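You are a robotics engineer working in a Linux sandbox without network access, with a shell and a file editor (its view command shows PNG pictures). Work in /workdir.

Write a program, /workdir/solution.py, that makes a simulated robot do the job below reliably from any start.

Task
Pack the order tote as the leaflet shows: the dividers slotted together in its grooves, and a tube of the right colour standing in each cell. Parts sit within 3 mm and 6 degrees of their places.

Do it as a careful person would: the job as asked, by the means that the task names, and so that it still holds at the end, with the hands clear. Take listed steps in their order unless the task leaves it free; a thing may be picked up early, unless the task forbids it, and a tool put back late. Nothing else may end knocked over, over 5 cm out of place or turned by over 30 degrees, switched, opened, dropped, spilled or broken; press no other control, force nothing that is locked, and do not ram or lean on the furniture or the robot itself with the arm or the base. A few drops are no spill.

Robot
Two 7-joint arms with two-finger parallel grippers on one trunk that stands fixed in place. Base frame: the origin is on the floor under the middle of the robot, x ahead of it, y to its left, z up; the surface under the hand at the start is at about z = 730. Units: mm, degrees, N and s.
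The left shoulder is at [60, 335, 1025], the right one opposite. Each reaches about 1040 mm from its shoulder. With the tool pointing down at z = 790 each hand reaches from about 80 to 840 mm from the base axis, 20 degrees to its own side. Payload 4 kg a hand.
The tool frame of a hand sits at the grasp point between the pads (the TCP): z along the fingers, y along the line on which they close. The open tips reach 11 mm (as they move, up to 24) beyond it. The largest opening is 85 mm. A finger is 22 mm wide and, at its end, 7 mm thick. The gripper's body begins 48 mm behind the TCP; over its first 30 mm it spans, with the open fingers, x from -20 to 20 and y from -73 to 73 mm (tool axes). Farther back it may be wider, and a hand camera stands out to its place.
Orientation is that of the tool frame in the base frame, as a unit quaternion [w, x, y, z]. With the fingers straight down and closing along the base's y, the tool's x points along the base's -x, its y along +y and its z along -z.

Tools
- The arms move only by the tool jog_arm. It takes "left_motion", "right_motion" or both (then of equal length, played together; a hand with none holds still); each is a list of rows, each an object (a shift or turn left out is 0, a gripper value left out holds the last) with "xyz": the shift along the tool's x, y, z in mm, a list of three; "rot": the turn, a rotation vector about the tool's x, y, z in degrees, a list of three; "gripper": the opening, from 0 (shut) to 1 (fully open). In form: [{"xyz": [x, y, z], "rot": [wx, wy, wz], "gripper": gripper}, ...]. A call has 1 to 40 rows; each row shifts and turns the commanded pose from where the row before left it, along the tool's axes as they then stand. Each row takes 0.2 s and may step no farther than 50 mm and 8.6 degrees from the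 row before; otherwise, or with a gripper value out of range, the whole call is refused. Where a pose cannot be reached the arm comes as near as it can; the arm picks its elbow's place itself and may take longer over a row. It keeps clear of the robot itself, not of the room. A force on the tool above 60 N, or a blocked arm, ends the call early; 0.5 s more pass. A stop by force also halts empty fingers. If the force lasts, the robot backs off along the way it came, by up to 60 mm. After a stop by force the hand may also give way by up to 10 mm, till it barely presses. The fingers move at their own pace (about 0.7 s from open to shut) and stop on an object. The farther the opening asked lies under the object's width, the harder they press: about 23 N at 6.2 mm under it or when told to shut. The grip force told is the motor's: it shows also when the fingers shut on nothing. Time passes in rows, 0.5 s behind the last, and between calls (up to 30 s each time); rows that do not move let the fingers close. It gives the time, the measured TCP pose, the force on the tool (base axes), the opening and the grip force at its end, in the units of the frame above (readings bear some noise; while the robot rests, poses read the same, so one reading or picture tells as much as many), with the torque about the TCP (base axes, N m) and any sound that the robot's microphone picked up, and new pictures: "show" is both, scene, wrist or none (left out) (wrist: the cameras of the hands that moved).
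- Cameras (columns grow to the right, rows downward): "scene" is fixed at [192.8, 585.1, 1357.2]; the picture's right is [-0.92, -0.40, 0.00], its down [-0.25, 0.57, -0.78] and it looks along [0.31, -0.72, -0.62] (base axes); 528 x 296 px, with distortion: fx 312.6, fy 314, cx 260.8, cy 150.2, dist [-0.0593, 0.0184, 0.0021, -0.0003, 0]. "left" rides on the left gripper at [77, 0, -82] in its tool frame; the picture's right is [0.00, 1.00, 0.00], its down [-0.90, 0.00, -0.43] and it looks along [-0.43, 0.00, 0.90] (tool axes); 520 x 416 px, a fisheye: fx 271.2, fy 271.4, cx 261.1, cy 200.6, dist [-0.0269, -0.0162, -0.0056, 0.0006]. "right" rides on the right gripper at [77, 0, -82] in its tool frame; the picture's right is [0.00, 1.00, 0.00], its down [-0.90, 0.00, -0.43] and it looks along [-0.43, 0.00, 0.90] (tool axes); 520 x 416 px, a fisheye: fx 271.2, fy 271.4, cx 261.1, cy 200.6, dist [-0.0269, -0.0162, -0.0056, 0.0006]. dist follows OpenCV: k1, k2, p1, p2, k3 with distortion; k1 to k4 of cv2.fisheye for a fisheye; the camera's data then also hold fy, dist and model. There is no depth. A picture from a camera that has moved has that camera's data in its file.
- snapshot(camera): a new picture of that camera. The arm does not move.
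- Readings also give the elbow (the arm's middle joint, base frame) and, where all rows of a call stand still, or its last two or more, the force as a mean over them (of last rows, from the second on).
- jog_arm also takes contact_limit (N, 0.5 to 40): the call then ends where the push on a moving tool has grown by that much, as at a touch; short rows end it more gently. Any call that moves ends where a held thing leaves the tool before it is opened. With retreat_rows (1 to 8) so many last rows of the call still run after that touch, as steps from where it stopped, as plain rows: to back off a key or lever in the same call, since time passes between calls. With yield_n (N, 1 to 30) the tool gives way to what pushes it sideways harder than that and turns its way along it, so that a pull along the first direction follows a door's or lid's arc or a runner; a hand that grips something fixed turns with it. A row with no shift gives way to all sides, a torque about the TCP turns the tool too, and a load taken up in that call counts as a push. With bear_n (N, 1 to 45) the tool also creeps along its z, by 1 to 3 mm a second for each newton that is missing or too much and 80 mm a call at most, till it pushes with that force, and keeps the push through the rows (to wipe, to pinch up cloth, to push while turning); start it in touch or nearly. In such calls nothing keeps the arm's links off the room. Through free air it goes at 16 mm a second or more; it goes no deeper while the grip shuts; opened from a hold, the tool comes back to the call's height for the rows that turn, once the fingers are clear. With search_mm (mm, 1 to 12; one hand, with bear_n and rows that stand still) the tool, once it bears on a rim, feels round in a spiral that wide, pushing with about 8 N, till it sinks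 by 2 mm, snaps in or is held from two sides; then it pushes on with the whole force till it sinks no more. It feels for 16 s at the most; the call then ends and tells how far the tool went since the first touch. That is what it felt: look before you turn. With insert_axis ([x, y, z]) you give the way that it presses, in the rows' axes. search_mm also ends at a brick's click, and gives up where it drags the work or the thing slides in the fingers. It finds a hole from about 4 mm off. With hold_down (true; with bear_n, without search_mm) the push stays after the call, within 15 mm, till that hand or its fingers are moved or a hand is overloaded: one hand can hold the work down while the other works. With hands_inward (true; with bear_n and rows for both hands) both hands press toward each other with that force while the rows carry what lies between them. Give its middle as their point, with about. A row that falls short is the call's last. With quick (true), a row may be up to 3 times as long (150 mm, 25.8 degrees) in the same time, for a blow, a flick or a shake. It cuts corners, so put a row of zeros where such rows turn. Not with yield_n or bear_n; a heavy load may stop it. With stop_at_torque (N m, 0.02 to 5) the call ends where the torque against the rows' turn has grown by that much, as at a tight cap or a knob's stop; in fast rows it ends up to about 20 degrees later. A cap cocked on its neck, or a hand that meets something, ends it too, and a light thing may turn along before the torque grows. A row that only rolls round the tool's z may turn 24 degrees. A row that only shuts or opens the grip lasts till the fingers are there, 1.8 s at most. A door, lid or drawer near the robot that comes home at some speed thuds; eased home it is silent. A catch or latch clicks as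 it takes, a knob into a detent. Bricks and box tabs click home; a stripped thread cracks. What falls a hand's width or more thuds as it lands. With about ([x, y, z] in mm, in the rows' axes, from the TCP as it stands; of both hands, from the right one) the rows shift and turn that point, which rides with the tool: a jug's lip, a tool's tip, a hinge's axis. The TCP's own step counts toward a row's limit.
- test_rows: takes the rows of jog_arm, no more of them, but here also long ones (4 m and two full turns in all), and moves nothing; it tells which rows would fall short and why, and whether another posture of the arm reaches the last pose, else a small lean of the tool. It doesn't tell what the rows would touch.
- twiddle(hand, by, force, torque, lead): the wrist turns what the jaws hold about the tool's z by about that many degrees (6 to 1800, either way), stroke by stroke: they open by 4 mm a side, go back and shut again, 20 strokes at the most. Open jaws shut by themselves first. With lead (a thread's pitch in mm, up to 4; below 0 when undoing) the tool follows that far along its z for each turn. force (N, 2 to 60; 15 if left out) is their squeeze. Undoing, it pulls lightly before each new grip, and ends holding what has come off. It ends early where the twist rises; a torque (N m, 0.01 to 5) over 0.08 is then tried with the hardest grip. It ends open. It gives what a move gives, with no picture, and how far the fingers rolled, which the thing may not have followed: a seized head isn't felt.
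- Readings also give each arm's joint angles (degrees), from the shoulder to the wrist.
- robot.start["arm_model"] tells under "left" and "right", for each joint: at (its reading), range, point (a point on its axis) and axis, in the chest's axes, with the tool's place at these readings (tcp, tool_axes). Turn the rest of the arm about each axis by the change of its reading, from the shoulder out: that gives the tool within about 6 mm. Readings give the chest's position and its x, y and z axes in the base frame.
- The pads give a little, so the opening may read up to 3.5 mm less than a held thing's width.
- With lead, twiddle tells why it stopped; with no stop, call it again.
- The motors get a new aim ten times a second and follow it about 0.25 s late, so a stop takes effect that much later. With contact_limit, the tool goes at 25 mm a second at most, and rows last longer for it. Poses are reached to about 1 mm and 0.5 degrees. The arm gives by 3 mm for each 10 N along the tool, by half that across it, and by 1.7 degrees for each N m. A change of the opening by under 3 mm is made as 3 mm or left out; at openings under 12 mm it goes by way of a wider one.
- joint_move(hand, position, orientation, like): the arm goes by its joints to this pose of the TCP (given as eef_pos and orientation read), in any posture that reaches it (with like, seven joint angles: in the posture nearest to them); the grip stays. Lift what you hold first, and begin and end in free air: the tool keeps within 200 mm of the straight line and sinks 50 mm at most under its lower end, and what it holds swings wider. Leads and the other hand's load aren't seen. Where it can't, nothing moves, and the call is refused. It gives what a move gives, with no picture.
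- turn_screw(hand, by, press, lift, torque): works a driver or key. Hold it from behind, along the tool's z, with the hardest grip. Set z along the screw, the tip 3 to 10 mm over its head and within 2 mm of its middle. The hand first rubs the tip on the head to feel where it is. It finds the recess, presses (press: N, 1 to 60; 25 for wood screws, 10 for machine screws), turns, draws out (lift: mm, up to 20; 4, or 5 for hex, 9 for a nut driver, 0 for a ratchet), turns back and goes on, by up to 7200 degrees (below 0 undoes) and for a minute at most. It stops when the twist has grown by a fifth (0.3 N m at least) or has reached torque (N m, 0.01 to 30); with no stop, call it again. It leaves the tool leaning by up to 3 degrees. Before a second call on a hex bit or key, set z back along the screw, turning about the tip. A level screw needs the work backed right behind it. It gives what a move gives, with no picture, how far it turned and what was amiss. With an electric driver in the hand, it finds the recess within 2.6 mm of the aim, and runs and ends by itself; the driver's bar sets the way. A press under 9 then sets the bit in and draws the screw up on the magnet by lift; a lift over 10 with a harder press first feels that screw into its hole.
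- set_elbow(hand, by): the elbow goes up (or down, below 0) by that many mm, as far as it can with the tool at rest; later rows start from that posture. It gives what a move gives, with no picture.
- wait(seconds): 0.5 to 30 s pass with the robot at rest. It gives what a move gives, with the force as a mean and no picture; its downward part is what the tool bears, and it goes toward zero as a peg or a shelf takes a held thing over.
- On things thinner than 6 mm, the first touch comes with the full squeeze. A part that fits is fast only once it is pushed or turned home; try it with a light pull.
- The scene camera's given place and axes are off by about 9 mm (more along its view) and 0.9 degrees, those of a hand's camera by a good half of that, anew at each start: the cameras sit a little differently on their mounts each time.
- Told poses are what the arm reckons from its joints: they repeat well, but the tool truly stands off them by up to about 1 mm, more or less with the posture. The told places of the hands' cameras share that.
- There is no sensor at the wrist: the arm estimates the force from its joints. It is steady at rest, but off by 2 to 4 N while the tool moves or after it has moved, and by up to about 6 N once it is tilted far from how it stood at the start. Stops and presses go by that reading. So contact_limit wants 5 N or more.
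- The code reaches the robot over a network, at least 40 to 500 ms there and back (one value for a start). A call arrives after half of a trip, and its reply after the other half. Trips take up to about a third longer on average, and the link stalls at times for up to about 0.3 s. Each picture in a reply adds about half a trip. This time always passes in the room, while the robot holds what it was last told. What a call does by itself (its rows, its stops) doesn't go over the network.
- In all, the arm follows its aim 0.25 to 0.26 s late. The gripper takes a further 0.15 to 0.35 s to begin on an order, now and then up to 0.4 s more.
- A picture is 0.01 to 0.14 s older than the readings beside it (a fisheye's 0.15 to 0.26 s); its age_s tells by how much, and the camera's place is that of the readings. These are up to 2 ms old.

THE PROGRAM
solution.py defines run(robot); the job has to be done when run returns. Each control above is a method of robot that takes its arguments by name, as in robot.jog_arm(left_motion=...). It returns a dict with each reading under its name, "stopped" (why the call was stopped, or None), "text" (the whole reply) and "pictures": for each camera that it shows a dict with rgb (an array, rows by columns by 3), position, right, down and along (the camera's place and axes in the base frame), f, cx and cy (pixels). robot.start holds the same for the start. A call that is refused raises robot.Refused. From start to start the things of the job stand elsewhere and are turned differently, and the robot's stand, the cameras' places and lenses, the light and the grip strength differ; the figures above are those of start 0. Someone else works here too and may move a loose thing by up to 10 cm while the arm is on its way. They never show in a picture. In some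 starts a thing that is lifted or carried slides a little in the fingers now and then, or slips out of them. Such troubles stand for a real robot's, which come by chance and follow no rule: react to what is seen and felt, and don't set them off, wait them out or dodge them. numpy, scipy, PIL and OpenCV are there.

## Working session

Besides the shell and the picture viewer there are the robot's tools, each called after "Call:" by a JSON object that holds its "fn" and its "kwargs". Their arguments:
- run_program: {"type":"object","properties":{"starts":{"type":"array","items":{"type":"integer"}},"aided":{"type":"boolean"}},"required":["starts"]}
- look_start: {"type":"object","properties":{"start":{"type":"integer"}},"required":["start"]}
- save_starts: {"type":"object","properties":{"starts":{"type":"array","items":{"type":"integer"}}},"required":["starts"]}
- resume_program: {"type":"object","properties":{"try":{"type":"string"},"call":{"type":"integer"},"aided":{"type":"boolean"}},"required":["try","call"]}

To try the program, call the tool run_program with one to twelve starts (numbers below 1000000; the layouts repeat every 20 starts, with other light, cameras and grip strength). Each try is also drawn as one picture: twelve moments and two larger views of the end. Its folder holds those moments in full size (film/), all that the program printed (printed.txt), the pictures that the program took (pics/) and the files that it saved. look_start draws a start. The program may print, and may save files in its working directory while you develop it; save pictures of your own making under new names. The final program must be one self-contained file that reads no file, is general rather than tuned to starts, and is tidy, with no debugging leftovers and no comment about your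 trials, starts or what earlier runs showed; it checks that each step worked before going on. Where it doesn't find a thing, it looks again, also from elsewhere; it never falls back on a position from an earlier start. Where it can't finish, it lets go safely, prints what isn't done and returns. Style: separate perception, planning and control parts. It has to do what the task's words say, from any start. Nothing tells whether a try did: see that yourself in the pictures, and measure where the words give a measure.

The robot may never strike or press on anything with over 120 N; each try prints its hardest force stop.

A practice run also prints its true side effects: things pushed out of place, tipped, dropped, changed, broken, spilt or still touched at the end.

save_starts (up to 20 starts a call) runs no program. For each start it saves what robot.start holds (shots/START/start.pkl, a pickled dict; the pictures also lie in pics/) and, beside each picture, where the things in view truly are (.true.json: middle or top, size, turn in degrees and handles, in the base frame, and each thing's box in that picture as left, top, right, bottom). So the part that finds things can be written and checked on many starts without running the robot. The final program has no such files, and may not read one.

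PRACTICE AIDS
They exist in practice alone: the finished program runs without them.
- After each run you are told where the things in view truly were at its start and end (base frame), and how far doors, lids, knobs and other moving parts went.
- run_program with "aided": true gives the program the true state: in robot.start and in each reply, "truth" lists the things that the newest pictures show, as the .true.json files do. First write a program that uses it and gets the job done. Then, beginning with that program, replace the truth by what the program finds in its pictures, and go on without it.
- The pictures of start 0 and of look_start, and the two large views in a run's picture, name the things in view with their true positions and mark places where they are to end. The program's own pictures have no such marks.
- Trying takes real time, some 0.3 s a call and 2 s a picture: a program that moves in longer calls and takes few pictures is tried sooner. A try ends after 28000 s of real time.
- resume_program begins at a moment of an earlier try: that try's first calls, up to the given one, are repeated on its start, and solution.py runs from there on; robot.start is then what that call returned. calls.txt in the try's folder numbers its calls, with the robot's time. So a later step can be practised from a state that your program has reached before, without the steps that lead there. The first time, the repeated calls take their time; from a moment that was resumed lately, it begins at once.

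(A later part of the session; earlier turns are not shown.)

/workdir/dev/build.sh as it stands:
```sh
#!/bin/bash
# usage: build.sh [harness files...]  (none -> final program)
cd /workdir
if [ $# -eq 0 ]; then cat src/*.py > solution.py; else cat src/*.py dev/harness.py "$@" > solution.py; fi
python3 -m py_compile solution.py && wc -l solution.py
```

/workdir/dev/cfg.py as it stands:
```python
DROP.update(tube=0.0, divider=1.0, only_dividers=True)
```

```bash
cd /workdir && cat src/00_head.py src/01_setback.py src/05_parts.py src/12_model.py src/40_arm.py
```

```text
"""Packs the order tote: dividers into its grooves, then a tube into each cell as the leaflet shows.

Units are mm and degrees, in the robot's base frame unless a name says otherwise.
"""
import functools
import itertools
import math
from collections import Counter
from dataclasses import dataclass

import cv2
import numpy as np
from scipy import ndimage
from scipy.optimize import least_squares
from scipy.spatial import cKDTree
from scipy.spatial.transform import Rotation

class Setback(Exception):
    """A step did not work; it may be tried again after a fresh look at the place of the trouble."""

    def __init__(self, reason, place=None):
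        super().__init__(reason)
        self.place = place


class Impasse(Exception):
    """The job cannot be finished."""


# ----------------------------------------------------------------------------------------------
# The parts
# ----------------------------------------------------------------------------------------------

TABLE_Z = 730.0
TOTE_INNER, TOTE_OUTER = (61.7, 82.7), (67.6, 88.6)     # half sizes of the rim
TOTE_DEPTH = 50.0
RIM_OVER_BOARD, RIM_OVER_TABLE = 54.0, 63.0
GROOVE_SIZE = np.array([7.0, 12.0, 50.0])               # of the pair of ribs at a divider's end
PITCH = 42.0
DIVIDER_LENGTH = {"long": 162.0, "short": 120.0}
DIVIDER_HEIGHT, DIVIDER_THICKNESS = 48.0, 3.0
TUBE_RADIUS, TUBE_LENGTH = 17.0, 76.0
CAP_RADIUS, CAP_LENGTH = 16.3, 18.5
RAIL_SPACING, RAIL_SIZE = 90.0, 12.0                    # the two rails of the dividers' rack
LEAFLET_SIZE = np.array([426.0, 320.0, 140.0])          # with its stand
PLAN_OFF_MIDDLE = 151.0                                 # the leaflet's picture from above is its last one
ROOM_ON_THE_RIGHT = 570.0                               # from the tote; the bench ends at a wall on that side


# ----------------------------------------------------------------------------------------------
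# The model: parts, and the room that things take
# ----------------------------------------------------------------------------------------------


@dataclass(eq=False)
class Part:
    """A tube or a divider.

    A tube's kind is its colour; its frame lies in the middle of the cap's top, z away from the body.
    A divider's frame lies in the middle of the edge that belongs on top, x along it, z away from the plate.
    """

    kind: str
    pose: Pose
    merit: float = 1.0

    @property
    def is_tube(self):
        return self.kind not in DIVIDER_LENGTH

    @property
    def height(self):
        return TUBE_LENGTH if self.is_tube else DIVIDER_HEIGHT

    @property
    def middle(self):
        return self.pose.to_world([0, 0, -self.height / 2])

    @property
    def foot(self):
        return self.pose.to_world([0, 0, -self.height])

    @property
    def tilt(self):
        return angle_between(self.pose.R[:, 2], UP)

    @property
    def upright(self):
        return self.tilt < 0.1

    def at(self, pose):
        return Part(self.kind, pose, self.merit)


def name_of(part):
    return part.kind + (" tube" if part.is_tube else " divider")


def plate_corners(kind):
    half = DIVIDER_LENGTH[kind] / 2
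    return np.array([[-half, 0, 0], [half, 0, 0], [half, 0, -DIVIDER_HEIGHT], [-half, 0, -DIVIDER_HEIGHT]])


def over_tote(tote, points, margin=0.0):
    return (np.abs(tote.to_local(points)[..., :2]) < np.add(TOTE_OUTER, margin)).all(-1)


def floors_at(tote, point):
    """The heights of what there may be to stand on at a place, the highest first."""
    return tote.p[2] - np.array([TOTE_DEPTH] if over_tote(tote, point) else [RIM_OVER_BOARD, RIM_OVER_TABLE])


@dataclass
class Solid:
    """A box, or the cylinder in it if it stands for a tube."""

    frame: Pose
    half_size: np.ndarray
    part: Part = None

    @staticmethod
    def of(part):
        half = [TUBE_RADIUS] * 2 if part.is_tube else [DIVIDER_LENGTH[part.kind] / 2, DIVIDER_THICKNESS / 2]
        return Solid(Pose(part.middle, part.pose.R), np.array(half + [part.height / 2]), part)

    def gaps(self, points):
        """The distances of these points from it; below zero for those inside."""
        x, y, z = np.abs(np.moveaxis(self.frame.to_local(points), -1, 0))
        if self.part and self.part.is_tube:
            x, y = np.hypot(x, y), 0 * y
        beyond = np.array([x - self.half_size[0], y - self.half_size[1], z - self.half_size[2]])
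        return np.sqrt((np.maximum(beyond, 0) ** 2).sum(0)) + np.minimum(beyond.max(0), 0)

    def skin(self, spacing):
        axes = [np.linspace(-half, half, int(2 * half / spacing) + 2) for half in self.half_size]
        points = np.array(list(itertools.product(*axes)))
        points = points[np.isclose(np.abs(points), self.half_size).any(1)]
        if self.part and self.part.is_tube:
            points[:, :2] /= np.maximum(np.hypot(*points[:, :2].T) / TUBE_RADIUS, 1)[:, None]
        return self.frame.to_world(points)


def clearance(points, solids, enough=40.0):
    """The least distance of the points from the solids, up to what is enough."""
    for solid in solids:
        near = points[:, 2] < solid.frame.p[2] + np.abs(solid.frame.R[2]) @ solid.half_size + enough
        if near.any():
            enough = min(enough, solid.gaps(points[near]).min())
    return enough


# ----------------------------------------------------------------------------------------------
# The model: the hand, in its tool frame
# ----------------------------------------------------------------------------------------------

CAMERA = Pose([77.0, 0.0, -82.0], np.column_stack(
    [[0.0, 1.0, 0.0], unit([-0.9025, 0.0, -0.4307]), unit([-0.4307, 0.0, 0.9025])]))
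FULL_OPENING = 85.0


def finger_reach(opening):
    """How far the tips stand beyond the TCP: they advance on an arc as they shut."""
    return np.sqrt(57.5 ** 2 - (opening / 2 - 5.7) ** 2) - 33.0


def hand_prisms(opening):
    """The hand as convex prisms: (half width along x, outline in y and z)."""
    h, tip = opening / 2, finger_reach(opening)
    elbow = (55.0 + 7.0 * h / 42.5, tip - 88.0 - 10.0 * h / 42.5)
    finger = [
        (11.0, [(h, tip), (h + 7, tip), (h + 9, tip - 38), (h, tip - 38)]),
        (11.0, [(h, tip - 36), (h + 8, tip - 18), (h + 16, tip - 28), (h + 16, tip - 38)]),
        (14.0, [(h, tip - 36), (h + 16, tip - 28), (h + 31, tip - 46), (h + 31, tip - 57), (h, tip - 50)]),
        (20.0, [(h + 1, tip - 40), (h + 12, tip - 38), (22.0, -80.0), (6.0, -78.0)]),
        (19.0, [(h + 20, tip - 47), (h + 31, tip - 48), (elbow[0] + 6, elbow[1]), (28.0, -88.0)])]
    mirrored = [(x, [(-y, z) for y, z in outline]) for x, outline in finger]
    return finger + mirrored + [(32.0, [(-40.0, -66.0), (40.0, -66.0), (42.0, -95.0), (-42.0, -95.0)])]


def prism_corners(half_width, outline):
    return np.array([(x, y, z) for x in (-half_width, half_width) for y, z in outline])


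WRIST_SOLIDS = [Solid(Pose(middle), np.array(half, float)) for middle, half in (
    ([68, 0, -92], [34, 24, 26]), ([25, 0, -175], [80, 50, 50]), ([0, 0, -235], [52, 52, 140]))]


@functools.lru_cache(maxsize=None)
def hand_points(opening):
    """Points all over the hand, its camera and its wrist, in the tool frame."""
    points = [solid.skin(22.0) for solid in WRIST_SOLIDS]
    for half_width, outline in hand_prisms(opening):
        for start, end in zip(outline, outline[1:] + outline[:1]):
            count = max(1, int(math.dist(start, end) / 6))
            points += [np.linspace([x, *start], [x, *end], count, endpoint=False) for x in (-half_width, 0, half_width)]
    return np.vstack(points)


def hand_solids(tool, opening):
    corners = [prism_corners(*prism) for prism in hand_prisms(opening)]
    boxes = [Solid(Pose((each.max(0) + each.min(0)) / 2), np.ptp(each, axis=0) / 2) for each in corners]
    return [Solid(tool @ box.frame, box.half_size) for box in boxes + WRIST_SOLIDS]


# ----------------------------------------------------------------------------------------------
# The model: the scene
# ----------------------------------------------------------------------------------------------


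def packing_list(rows):
    """Each part at its place in the tote's frame, in the leaflet's order: long dividers, short ones, rows of tubes."""
    top, cap = DIVIDER_HEIGHT - TOTE_DEPTH, TUBE_LENGTH - TOTE_DEPTH
    return ([Part("long", Pose([x * PITCH, 0, top], turn(90 * UP))) for x in (0.5, -0.5)]
            + [Part("short", Pose([0, y * PITCH, top])) for y in (1, 0, -1)]
            + [Part(rows[row][column], Pose([(1 - row) * PITCH, (1.5 - column) * PITCH, cap]))
               for row in range(3) for column in (3, 2, 1, 0)])


def sits_at(part, place):
    """Whether a part is where and as it should be."""
    if part.is_tube:
        return part.upright and np.linalg.norm(part.pose.p - place.pose.p) < 5
    corners = plate_corners(part.kind)
    return (np.abs(np.abs(place.pose.to_local(part.pose.to_world(corners))) - np.abs(corners)) < [6, 3, 3.5]).all()


class Scene:
    """What is known of the workplace. Slots and homes are kept in the tote's frame, since they move with it."""

    def __init__(self):
        self.tote = self.leaflet = None
        self.slots, self.filled = [], []    # where parts belong, and which of those places hold theirs
        self.loose = []                     # the other parts, where they were last seen
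        self.homes = []                     # the parts that stood on the board at first
        self.failed = []                    # the tool's poses in picks that have not led to a packed part

    def in_base(self, part):
        return part.at(self.tote @ part.pose)

    def in_tote(self, part):
        return part.at(self.tote.inverse() @ part.pose)

    def parts(self):
        return self.loose + [self.in_base(slot) for slot in self.filled]

    def loose_of(self, kind):
        return [part for part in self.loose if part.kind == kind]

    def unaccounted(self):
        """The kinds of the parts that are neither packed nor known to lie about."""
        wanted = Counter(slot.kind for slot in self.slots if slot not in self.filled)
        return list((wanted - Counter(part.kind for part in self.loose)).elements())

    def slot_of(self, part):
        """The slot that a part sits in properly, or None."""
        return next((slot for slot in self.slots if slot.kind == part.kind and sits_at(part, self.in_base(slot))), None)

    def rails(self):
        stood = [self.in_base(home).pose for home in self.homes if not home.is_tube]
        if len(stood) < 2:
            return []
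        rack = Pose(np.mean([pose.p for pose in stood], 0), stood[0].R)
        half = [RAIL_SIZE / 2, np.abs(rack.to_local([pose.p for pose in stood])[:, 1]).max() + 24, RAIL_SIZE / 2]
        height = RAIL_SIZE / 2 - DIVIDER_HEIGHT - 2     # a little low, as finger tips may rest on a rail
        return [Solid(rack @ Pose([side * RAIL_SPACING / 2, 0, height]), np.array(half)) for side in (-1, 1)]

    def tote_walls(self):
        walls = []
        for axis, side in itertools.product((0, 1), (-1, 1)):
            middle, half = -RIM_OVER_BOARD / 2 * UP, np.array([*TOTE_OUTER, RIM_OVER_BOARD / 2])
            half[axis] = (TOTE_OUTER[axis] - TOTE_INNER[axis]) / 2
            middle[axis] = side * (TOTE_INNER[axis] + half[axis])
            walls.append(Solid(self.tote @ Pose(middle), half))
        return walls

    def grooves(self):
        return [Solid(self.tote @ slot.pose @ Pose([side * (DIVIDER_LENGTH[slot.kind] / 2 - 1), 0, -DIVIDER_HEIGHT / 2]),
                      GROOVE_SIZE / 2) for slot in self.slots if not slot.is_tube for side in (-1, 1)]

    def solids(self, but=None):
        """Everything that a hand or its load has to keep clear of."""
        if self.tote is None:
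            return []
        wall = Solid(Pose(self.tote.p - [0, ROOM_ON_THE_RIGHT + 1000, 0]), np.full(3, 1000.0))
        return ([Solid.of(part) for part in self.parts() if part is not but] + self.tote_walls() + self.grooves()
                + self.rails() + [wall] + ([self.leaflet.stand] if self.leaflet else []))


# ----------------------------------------------------------------------------------------------
# Control: one arm
# ----------------------------------------------------------------------------------------------


class Arm:
    """Moves one hand through poses in the base frame and keeps its latest readings."""

    ROWS_PER_CALL = 10
    ELBOW_PLAY = 75.0
    STILL = {"xyz": [0, 0, 0]}
    REST_POSTURE = [0, 20, 0, 90, 0, 70, 90]

    def __init__(self, robot, sign, scene):
        self.robot, self.sign, self.scene = robot, sign, scene
        self.side = "left" if sign > 0 else "right"
        self.camera = HandCamera()
        self.other = None
        self.load = None        # the part in the fingers, in the tool frame
        self.asked = 0.0        # the opening that the fingers press toward
        self.read(robot.start)
        self.aim = self.pose    # the commanded pose, from which rows count

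    def read(self, reply):
        w, x, y, z = reply[self.side + "_orientation"]
        self.pose = Pose(reply[self.side + "_eef_pos"], Rotation.from_quat([x, y, z, w]).as_matrix())
        self.opening, self.elbow = float(reply[self.side + "_opening"]), np.array(reply[self.side + "_elbow"])

    def carried(self):
        """The load, in the base frame."""
        return self.load.at(self.pose @ self.load.pose)

    def _call(self, control, **arguments):
        """Makes a call and gives its reply. Raises if it is refused, a load is lost or the arm is stopped unasked."""
        try:
            reply = getattr(self.robot, control)(**arguments)
        except self.robot.Refused as refusal:
            raise Setback("the robot refused: %s" % refusal) from refusal
        stop = reply["stopped"] or ""
        for arm in (self, self.other):
            arm.read(reply)
            told = "left the tool" in stop and arm.other.side + " hand" not in stop
            if arm.load and (told or arm.opening < arm.asked + 1.2):
                arm.load, stop = None, "a %s slipped out of the %s hand" % (name_of(arm.load), arm.side)
        if stop and "as much as was asked" not in stop:
            self.aim = self.pose
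            raise Setback(stop)
        return reply

    def _rows(self, path, step):
        rows, last = [], self.aim
        for goal in path:
            for pose in glide(self.sign, last, goal, step):
                rows.append({"xyz": last.to_local(pose.p).tolist(), "rot": turn_vector(last.R.T @ pose.R).tolist()})
                last = pose
            rows.append(self.STILL)
        self.aim = last
        return rows

    def _jog(self, rows, show="none", **options):
        return self._call("jog_arm", **{self.side + "_motion": rows}, show=show, **options)

    def _travel(self, rows, show):
        """Plays rows a few at a time. On a longer way the elbow is kept up, lest it swing out into the room."""
        for batch in np.array_split(rows, math.ceil(len(rows) / self.ROWS_PER_CALL)):
            if len(batch) > 5 and elbow_stray(self.sign, self.pose, self.elbow) > self.ELBOW_PLAY:
                self._call("set_elbow", hand=self.side, by=300)
            rows = rows[len(batch):]
            reply = self._jog(list(batch), show="none" if rows else show)
        return reply

    def move(self, *path, opening=None, look=False):
        """Goes through free air by these poses. With look, gives a view from the last one."""
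        goal = path[-1] if path else self.aim
        for _ in range(3):
            rows = self._rows(path or [goal], 40.0) + [self.STILL] * look
            if opening is not None:
                rows[0] = dict(rows[0], gripper=opening / FULL_OPENING)
            reply = self._travel(rows, "wrist" if look else "none")
            distance, angle = self.pose.gap_to(goal)
            if distance < 3 and angle < 1.5:
                break
            self._jog([self.STILL] * 2)
            self.aim, path = self.pose, [goal]
        else:
            raise Setback("the %s hand cannot reach %s" % (self.side, goal.p.round()))
        if not look:
            return None
        self.aim = self.pose
        return View(reply["pictures"][self.side], self.pose.p, self.opening, self.camera, self.scene.tote)

    def feel(self, *path, force):
        """Goes slowly by these poses. True if the tool met that much force on the way, and stopped there."""
        start, end = (self.aim, *path)[-2:]
        touched = bool(self._jog(self._rows(path, 5.0), contact_limit=force)["stopped"])
        if touched:
            way = unit(end.p - start.p)
            self.aim = Pose(start.p + way * ((self.pose.p - start.p) @ way), end.R)
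        return touched

    def set_fingers(self, opening):
        self.load, self.asked = None, opening
        self._jog([{"gripper": opening / FULL_OPENING}])

    def grip(self, opening):
        """Shuts the fingers toward an opening, also if that pulls the part out of the other hand."""
        try:
            self.set_fingers(opening)
        except Setback:
            self.set_fingers(opening)

    def swing_to(self, pose):
        """Goes by the joints, high above the work, into the rest posture or one near it."""
        x, y, z, w = Rotation.from_matrix(pose.R).as_quat()
        self._call("joint_move", hand=self.side, position=pose.p.tolist(), orientation=[w, x, y, z],
                   like=self.REST_POSTURE)
        self.aim = self.pose
```

```bash
cd /workdir && cat dev/drops.py dev/story.sh && cp -r src dev/src_020 && echo 'DROP.update(tube=0.4, divider=0.0, only_dividers=False)' > dev/cfg.py && dev/build.sh dev/trace.py dev/drops.py dev/cfg.py
```

```text
# deliberately lets go of loads while carrying them, to practise the recoveries (dev only)
import random
RNG = random.Random(); DROP = dict(tube=0.45, divider=0.0, only_dividers=False, at_lift=0.65); DROPPED = Counter()
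_travel0 = Arm._travel
def _travel(self, rows, show):
    if self.load and SPY[0].tag == 'seat' and show == 'wrist':
        key = len(self.scene.filled); DROPPED[key] += 1
        if DROPPED[key] == 1 and RNG.random() < DROP['tube' if self.load.is_tube else 'divider']:
            first = next(i for i, r in enumerate(rows) if r is self.STILL)
            k = max(0, first - RNG.randint(0, 2)) if RNG.random() < DROP['at_lift'] else RNG.randint(first, max(first, len(rows) - 4))
            load, self.load = self.load, None
            rows = [dict(r) for r in rows[:min(k + 5, 39)]]; rows[k]['gripper'] = (self.opening + 12) / 85
            self._jog(rows); self._jog([{'gripper': 0.0}]); self.aim = self.pose
            log('DROP', name_of(load), 'row', k, self.pose.p.round())
            raise Setback('(test) dropped a ' + name_of(load))
    return _travel0(self, rows, show)
Arm._travel = _travel
_undone = Packer.undone
Packer.undone = lambda self: [s for s in _undone(self) if not (DROP['only_dividers'] and s.is_tube)]
#!/bin/bash
# short story of runs: plans, drops, setbacks
for d in "$@"; do echo "== $d"; grep -E "^(PLAN|PRINT|DROP|Trace)" $d/log.txt | grep -v "(test)" | sed -E 's/ z\[[^]]*\] x\[[^]]*\]/ T/; s/\.[0-9]+([] ])/\1/g; s/\. / /g; s/\.\]/]/g; s/ +/ /g; s/\[ /[/g; s/ -> [a-z]+ \[[^]]*\]//; s/open [0-9]+ //; s/ grip \[0 0 4\]//; s/PRINT (Setback: )?/!/; s/ divider//; s/PLAN //; s/ row.*//' | tr '\n' ';' | cut -c1-2600; echo; done
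2214 solution.py
```

Call:
{"fn": "run_program", "kwargs": {"starts": [500,503,506,509,512,515], "aided": true}}

```text
start 500: the program ran to its end; ended at 1213 s after 518 calls; force stops 0; side effects: none; picture: runs/021_start500/film.png
truly, at the start (base frame, mm): long divider middle [360.0, -325.0, 763.0], turned -90.0 degrees; long divider middle [495.0, -325.0, 763.0], turned -90.0 degrees; short divider middle [315.0, -325.0, 763.0], turned -90.0 degrees; short divider middle [405.0, -325.0, 763.0], turned -90.0 degrees; short divider middle [450.0, -325.0, 763.0], turned -90.0 degrees; red capped tube middle [510.0, 225.0, 777.0], turned -42.0 degrees; red capped tube middle [370.0, 226.0, 777.0], turned -55.0 degrees; blue capped tube middle [369.0, 88.0, 777.0], turned -34.0 degrees; green capped tube middle [369.0, 156.0, 777.0], turned -77.0 degrees; yellow capped tube middle [442.0, 89.0, 777.0], turned -70.0 degrees; red capped tube middle [440.0, 159.0, 777.0], turned -91.0 degrees; blue capped tube middle [512.0, 90.0, 777.0], turned -108.0 degrees; blue capped tube middle [510.0, 159.0, 777.0], turned -73.0 degrees; yellow capped tube middle [300.0, 224.0, 777.0], turned -118.0 degrees; yellow capped tube middle [440.0, 224.0, 777.0], turned -69.0 degrees; red capped tube middle [299.0, 90.0, 777.0], turned -67.0 degrees
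truly, at the end (base frame, mm): long divider middle [419.0, -76.0, 767.0], turned -90.0 degrees; long divider middle [461.0, -75.0, 767.0], turned -90.0 degrees; short divider middle [440.0, -118.0, 767.0], turned 0.0 degrees; short divider middle [440.0, -75.0, 767.0], turned -180.0 degrees; short divider middle [440.0, -33.0, 767.0], turned 0.0 degrees; red capped tube middle [399.0, -97.0, 781.0], turned -90.0 degrees; blue capped tube middle [440.0, -139.0, 781.0], turned -49.0 degrees; green capped tube middle [483.0, -139.0, 781.0], turned -92.0 degrees; red capped tube middle [482.0, -54.0, 781.0], turned -106.0 degrees; blue capped tube middle [482.0, -97.0, 781.0], turned -123.0 degrees; blue capped tube middle [440.0, -96.0, 781.0], turned -63.0 degrees; yellow capped tube middle [398.0, -55.0, 781.0], turned -147.0 degrees; yellow capped tube middle [397.0, -12.0, 781.0], turned 66.0 degrees; red capped tube middle [481.0, -14.0, 781.0], turned -66.0 degrees; green capped tube middle [397.0, -140.0, 781.0], turned 153.0 degrees
The tote is packed.

start 503: the program ran to its end; ended at 728 s after 373 calls; force stops 0; side effects: none; picture: runs/021_start503/film.png
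truly, at the start (base frame, mm): long divider middle [360.0, -275.0, 763.0], turned -90.0 degrees; long divider middle [495.0, -275.0, 763.0], turned -90.0 degrees; short divider middle [315.0, -275.0, 763.0], turned -90.0 degrees; short divider middle [405.0, -275.0, 763.0], turned -90.0 degrees; short divider middle [450.0, -275.0, 763.0], turned -90.0 degrees; red capped tube middle [612.0, 264.0, 768.0], turned 18.0 degrees; red capped tube middle [370.0, 276.0, 777.0], turned -55.0 degrees; blue capped tube middle [369.0, 138.0, 777.0], turned -34.0 degrees; green capped tube middle [369.0, 206.0, 777.0], turned -77.0 degrees; yellow capped tube middle [442.0, 139.0, 777.0], turned -70.0 degrees; red capped tube middle [440.0, 210.0, 777.0], turned -91.0 degrees; blue capped tube middle [512.0, 140.0, 777.0], turned -108.0 degrees; blue capped tube middle [510.0, 209.0, 777.0], turned -73.0 degrees; yellow capped tube middle [300.0, 274.0, 777.0], turned -118.0 degrees; yellow capped tube middle [440.0, 274.0, 777.0], turned -69.0 degrees; red capped tube middle [299.0, 140.0, 777.0], turned -67.0 degrees
truly, at the end (base frame, mm): long divider middle [418.0, -25.0, 767.0], turned -90.0 degrees; long divider middle [460.0, -25.0, 767.0], turned -90.0 degrees; short divider middle [439.0, -66.0, 767.0], turned 0.0 degrees; short divider middle [438.0, -24.0, 767.0], turned 0.0 degrees; short divider middle [439.0, 17.0, 767.0], turned 0.0 degrees; red capped tube middle [481.0, 38.0, 781.0], turned -12.0 degrees; red capped tube middle [398.0, -46.0, 781.0], turned -58.0 degrees; blue capped tube middle [439.0, -46.0, 781.0], turned -49.0 degrees; green capped tube middle [481.0, -88.0, 781.0], turned -154.0 degrees; yellow capped tube middle [439.0, 38.0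, 781.0], turned -125.0 degrees; red capped tube middle [481.0, -4.0, 781.0], turned -105.0 degrees; blue capped tube middle [482.0, -46.0, 781.0], turned -123.0 degrees; blue capped tube middle [440.0, -87.0, 781.0], turned -103.0 degrees; yellow capped tube middle [397.0, 38.0, 781.0], turned -148.0 degrees; yellow capped tube middle [398.0, -5.0, 781.0], turned -99.0 degrees; red capped tube middle [439.0, -4.0, 781.0], turned -66.0 degrees
The tote is packed.

start 506: the program ran to its end; ended at 787 s after 396 calls; force stops 0; side effects: none; picture: runs/021_start506/film.png
truly, at the start (base frame, mm): long divider middle [360.0, -275.0, 763.0], turned -90.0 degrees; long divider middle [495.0, -275.0, 763.0], turned -90.0 degrees; short divider middle [315.0, -275.0, 763.0], turned -90.0 degrees; short divider middle [405.0, -275.0, 763.0], turned -90.0 degrees; short divider middle [450.0, -275.0, 763.0], turned -90.0 degrees; red capped tube middle [534.0, 266.0, 777.0], turned -57.0 degrees; red capped tube middle [370.0, 276.0, 777.0], turned -55.0 degrees; blue capped tube middle [369.0, 138.0, 777.0], turned -34.0 degrees; green capped tube middle [369.0, 206.0, 777.0], turned -77.0 degrees; yellow capped tube middle [432.0, 111.0, 777.0], turned -67.0 degrees; red capped tube middle [440.0, 209.0, 777.0], turned -91.0 degrees; blue capped tube middle [525.0, 136.0, 777.0], turned -92.0 degrees; blue capped tube middle [510.0, 209.0, 777.0], turned -73.0 degrees; yellow capped tube middle [300.0, 274.0, 777.0], turned -118.0 degrees; yellow capped tube middle [440.0, 274.0, 777.0], turned -69.0 degrees; red capped tube middle [299.0, 140.0, 777.0], turned -67.0 degrees
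truly, at the end (base frame, mm): long divider middle [419.0, -25.0, 767.0], turned -91.0 degrees; long divider middle [461.0, -25.0, 767.0], turned -91.0 degrees; short divider middle [439.0, -67.0, 767.0], turned -1.0 degrees; short divider middle [439.0, -25.0, 767.0], turned -1.0 degrees; short divider middle [440.0, 17.0, 767.0], turned -1.0 degrees; red capped tube middle [482.0, -5.0, 781.0], turned -88.0 degrees; red capped tube middle [440.0, -4.0, 781.0], turned -86.0 degrees; blue capped tube middle [439.0, -88.0, 781.0], turned -50.0 degrees; green capped tube middle [480.0, -90.0, 781.0], turned -94.0 degrees; yellow capped tube middle [441.0, 37.0, 781.0], turned -69.0 degrees; red capped tube middle [482.0, 37.0, 781.0], turned -113.0 degrees; blue capped tube middle [481.0, -48.0, 781.0], turned -108.0 degrees; blue capped tube middle [440.0, -47.0, 781.0], turned -90.0 degrees; yellow capped tube middle [399.0, 39.0, 781.0], turned -149.0 degrees; yellow capped tube middle [399.0, -3.0, 781.0], turned -151.0 degrees; red capped tube middle [398.0, -45.0, 781.0], turned -121.0 degrees
The tote is packed.

start 509: the program ran to its end; ended at 1070 s after 442 calls; force stops 0; side effects: none; picture: runs/021_start509/film.png
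truly, at the start (base frame, mm): long divider middle [360.0, -275.0, 763.0], turned -90.0 degrees; long divider middle [495.0, -275.0, 763.0], turned -90.0 degrees; short divider middle [315.0, -275.0, 763.0], turned -90.0 degrees; short divider middle [405.0, -275.0, 763.0], turned -90.0 degrees; short divider middle [450.0, -275.0, 763.0], turned -90.0 degrees; red capped tube middle [595.0, 267.0, 747.0], turned -91.0 degrees; red capped tube middle [370.0, 276.0, 777.0], turned -55.0 degrees; blue capped tube middle [369.0, 138.0, 777.0], turned -34.0 degrees; green capped tube middle [369.0, 206.0, 777.0], turned -77.0 degrees; yellow capped tube middle [442.0, 139.0, 777.0], turned -70.0 degrees; red capped tube middle [440.0, 210.0, 777.0], turned -91.0 degrees; blue capped tube middle [512.0, 140.0, 777.0], turned -108.0 degrees; blue capped tube middle [510.0, 209.0, 777.0], turned -73.0 degrees; yellow capped tube middle [300.0, 274.0, 777.0], turned -118.0 degrees; yellow capped tube middle [440.0, 274.0, 777.0], turned -69.0 degrees; red capped tube middle [299.0, 140.0, 777.0], turned -67.0 degrees
truly, at the end (base frame, mm): long divider middle [420.0, -24.0, 767.0], turned -90.0 degrees; long divider middle [462.0, -24.0, 767.0], turned -90.0 degrees; short divider middle [442.0, -66.0, 767.0], turned 0.0 degrees; short divider middle [441.0, -24.0, 767.0], turned 0.0 degrees; short divider middle [441.0, 18.0, 767.0], turned 0.0 degrees; red capped tube middle [441.0, -3.0, 781.0], turned 37.0 degrees; red capped tube middle [482.0, 39.0, 781.0], turned -85.0 degrees; blue capped tube middle [484.0, -44.0, 781.0], turned -48.0 degrees; green capped tube middle [483.0, -87.0, 781.0], turned -143.0 degrees; yellow capped tube middle [442.0, 39.0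, 781.0], turned -85.0 degrees; red capped tube middle [483.0, -4.0, 781.0], turned -106.0 degrees; blue capped tube middle [441.0, -88.0, 781.0], turned -140.0 degrees; blue capped tube middle [441.0, -45.0, 781.0], turned -80.0 degrees; yellow capped tube middle [400.0, 39.0, 781.0], turned -148.0 degrees; yellow capped tube middle [400.0, -4.0, 781.0], turned -99.0 degrees; red capped tube middle [399.0, -44.0, 781.0], turned 24.0 degrees
The tote is packed.

start 512: the program ran to its end; ended at 983 s after 421 calls; force stops 0; side effects: none; picture: runs/021_start512/film.png
truly, at the start (base frame, mm): long divider middle [360.0, -275.0, 763.0], turned -90.0 degrees; long divider middle [495.0, -275.0, 763.0], turned -90.0 degrees; short divider middle [315.0, -275.0, 763.0], turned -90.0 degrees; short divider middle [405.0, -275.0, 763.0], turned -90.0 degrees; short divider middle [450.0, -275.0, 763.0], turned -90.0 degrees; red capped tube middle [527.0, 271.0, 777.0], turned -38.0 degrees; red capped tube middle [370.0, 276.0, 777.0], turned -55.0 degrees; blue capped tube middle [369.0, 138.0, 777.0], turned -34.0 degrees; green capped tube middle [369.0, 206.0, 777.0], turned -77.0 degrees; yellow capped tube middle [442.0, 139.0, 777.0], turned -70.0 degrees; red capped tube middle [440.0, 210.0, 777.0], turned -91.0 degrees; blue capped tube middle [512.0, 140.0, 777.0], turned -108.0 degrees; blue capped tube middle [510.0, 209.0, 777.0], turned -73.0 degrees; yellow capped tube middle [300.0, 274.0, 777.0], turned -118.0 degrees; yellow capped tube middle [440.0, 274.0, 777.0], turned -69.0 degrees; red capped tube middle [299.0, 140.0, 777.0], turned -67.0 degrees
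truly, at the end (base frame, mm): long divider middle [420.0, -25.0, 767.0], turned -90.0 degrees; long divider middle [462.0, -25.0, 767.0], turned -90.0 degrees; short divider middle [441.0, -67.0, 767.0], turned 0.0 degrees; short divider middle [441.0, -25.0, 767.0], turned 0.0 degrees; short divider middle [440.0, 17.0, 767.0], turned 0.0 degrees; red capped tube middle [483.0, 38.0, 781.0], turned -67.0 degrees; red capped tube middle [401.0, -46.0, 781.0], turned 11.0 degrees; blue capped tube middle [442.0, -88.0, 781.0], turned -48.0 degrees; green capped tube middle [484.0, -88.0, 781.0], turned -92.0 degrees; yellow capped tube middle [399.0, -4.0, 781.0], turned -89.0 degrees; red capped tube middle [483.0, -4.0, 781.0], turned -106.0 degrees; blue capped tube middle [483.0, -46.0, 781.0], turned -123.0 degrees; blue capped tube middle [441.0, -46.0, 781.0], turned -9.0 degrees; yellow capped tube middle [399.0, 38.0, 781.0], turned -147.0 degrees; yellow capped tube middle [441.0, 38.0, 781.0], turned -100.0 degrees; red capped tube middle [441.0, -4.0, 781.0], turned -52.0 degrees
The tote is packed.

start 515: the program ran to its end; ended at 838 s after 411 calls; force stops 0; side effects: none; picture: runs/021_start515/film.png
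truly, at the start (base frame, mm): long divider middle [360.0, -275.0, 763.0], turned -90.0 degrees; long divider middle [495.0, -275.0, 763.0], turned -90.0 degrees; short divider middle [315.0, -275.0, 763.0], turned -90.0 degrees; short divider middle [405.0, -275.0, 763.0], turned -90.0 degrees; short divider middle [450.0, -275.0, 763.0], turned -90.0 degrees; red capped tube middle [510.0, 275.0, 777.0], turned -42.0 degrees; red capped tube middle [370.0, 276.0, 777.0], turned -55.0 degrees; blue capped tube middle [369.0, 138.0, 777.0], turned -34.0 degrees; green capped tube middle [369.0, 206.0, 777.0], turned -77.0 degrees; yellow capped tube middle [442.0, 139.0, 777.0], turned -70.0 degrees; red capped tube middle [440.0, 210.0, 777.0], turned -91.0 degrees; blue capped tube middle [512.0, 140.0, 777.0], turned -108.0 degrees; blue capped tube middle [510.0, 209.0, 777.0], turned -73.0 degrees; yellow capped tube middle [300.0, 274.0, 777.0], turned -118.0 degrees; yellow capped tube middle [440.0, 274.0, 777.0], turned -69.0 degrees; red capped tube middle [299.0, 140.0, 777.0], turned -67.0 degrees
truly, at the end (base frame, mm): long divider middle [419.0, -25.0, 767.0], turned -90.0 degrees; long divider middle [461.0, -25.0, 767.0], turned -90.0 degrees; short divider middle [441.0, -67.0, 767.0], turned 0.0 degrees; short divider middle [440.0, -25.0, 767.0], turned 0.0 degrees; short divider middle [440.0, 17.0, 767.0], turned 0.0 degrees; red capped tube middle [481.0, 38.0, 781.0], turned -72.0 degrees; red capped tube middle [398.0, -45.0, 781.0], turned -58.0 degrees; blue capped tube middle [440.0, -46.0, 781.0], turned -50.0 degrees; green capped tube middle [482.0, -87.0, 781.0], turned -108.0 degrees; yellow capped tube middle [440.0, 38.0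, 781.0], turned -123.0 degrees; red capped tube middle [481.0, -5.0, 781.0], turned -106.0 degrees; blue capped tube middle [482.0, -47.0, 781.0], turned -123.0 degrees; blue capped tube middle [440.0, -88.0, 781.0], turned -104.0 degrees; yellow capped tube middle [398.0, 39.0, 781.0], turned 175.0 degrees; yellow capped tube middle [398.0, -3.0, 781.0], turned -99.0 degrees; red capped tube middle [440.0, -4.0, 781.0], turned -67.0 degrees
The tote is packed.
```

```bash
cd /workdir && for d in runs/021_*; do echo "== $d: drops $(grep -c '^DROP' $d/log.txt)"; grep -E "^PRINT" $d/log.txt | grep -v "(test)" | cut -c1-150; done; dev/story.sh runs/021_start500
```

```text
== runs/021_start500: drops 5
PRINT Setback: a short divider slipped out of the right hand.
PRINT Setback: a yellow tube slipped out of the left hand.
PRINT The tote is packed.
== runs/021_start503: drops 4
PRINT The tote is packed.
== runs/021_start506: drops 5
PRINT The tote is packed.
== runs/021_start509: drops 5
PRINT The tote is packed.
== runs/021_start512: drops 3
PRINT The tote is packed.
== runs/021_start515: drops 5
PRINT The tote is packed.
== runs/021_start500
-1 long[494 -325 763 ] m0 ;-1 long[359 -325 763 ] m0 ;-1 short[449 -325 763 ] m0 ;-1 short[404 -325 763 ] m0 ;!a short slipped out of the right hand.;-1 short[404 -324 763 ] m0 ;-1 short[315 -325 763 ] m0 ;1 green[368 156 777 ] m0 ;1 blue[511 90 777 ] m1 ;1 red[439 158 777 ] m1 ;1 red[298 90 777 ] m1 ;1 blue[369 88 777 ] m1 ;1 blue[509 159 777 ] m0 ;DROP blue tube;1 blue[525 164 756 ] T m0 grip [-4 -8 -44] HO [420 -195 1010 ];1 red[509 224 777 ] m1 ;DROP red tube;1 red[368 226 777 ] m1 ;1 yellow[440 89 777 ] m1 ;1 green[297 157 777 ] m0 ;DROP green tube;-1 green[196 146 747 ] T m0 grip [7 7 -44] HO [420 44 1010 ];1 red[507 224 777 ]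 m1 ;1 yellow[439 224 777 ] m1 ;DROP yellow tube;1 yellow[299 224 777 ] m0 ;1 yellow[383 252 756 ] T m0 grip [8 -4 -44] HO [420 45 1010];!a yellow tube slipped out of the left hand.;1 yellow[524 89 756 ] T m0 grip [-9 -1 -44] HO [500 -195 960 ];DROP yellow tube;!The tote is packed.;
```

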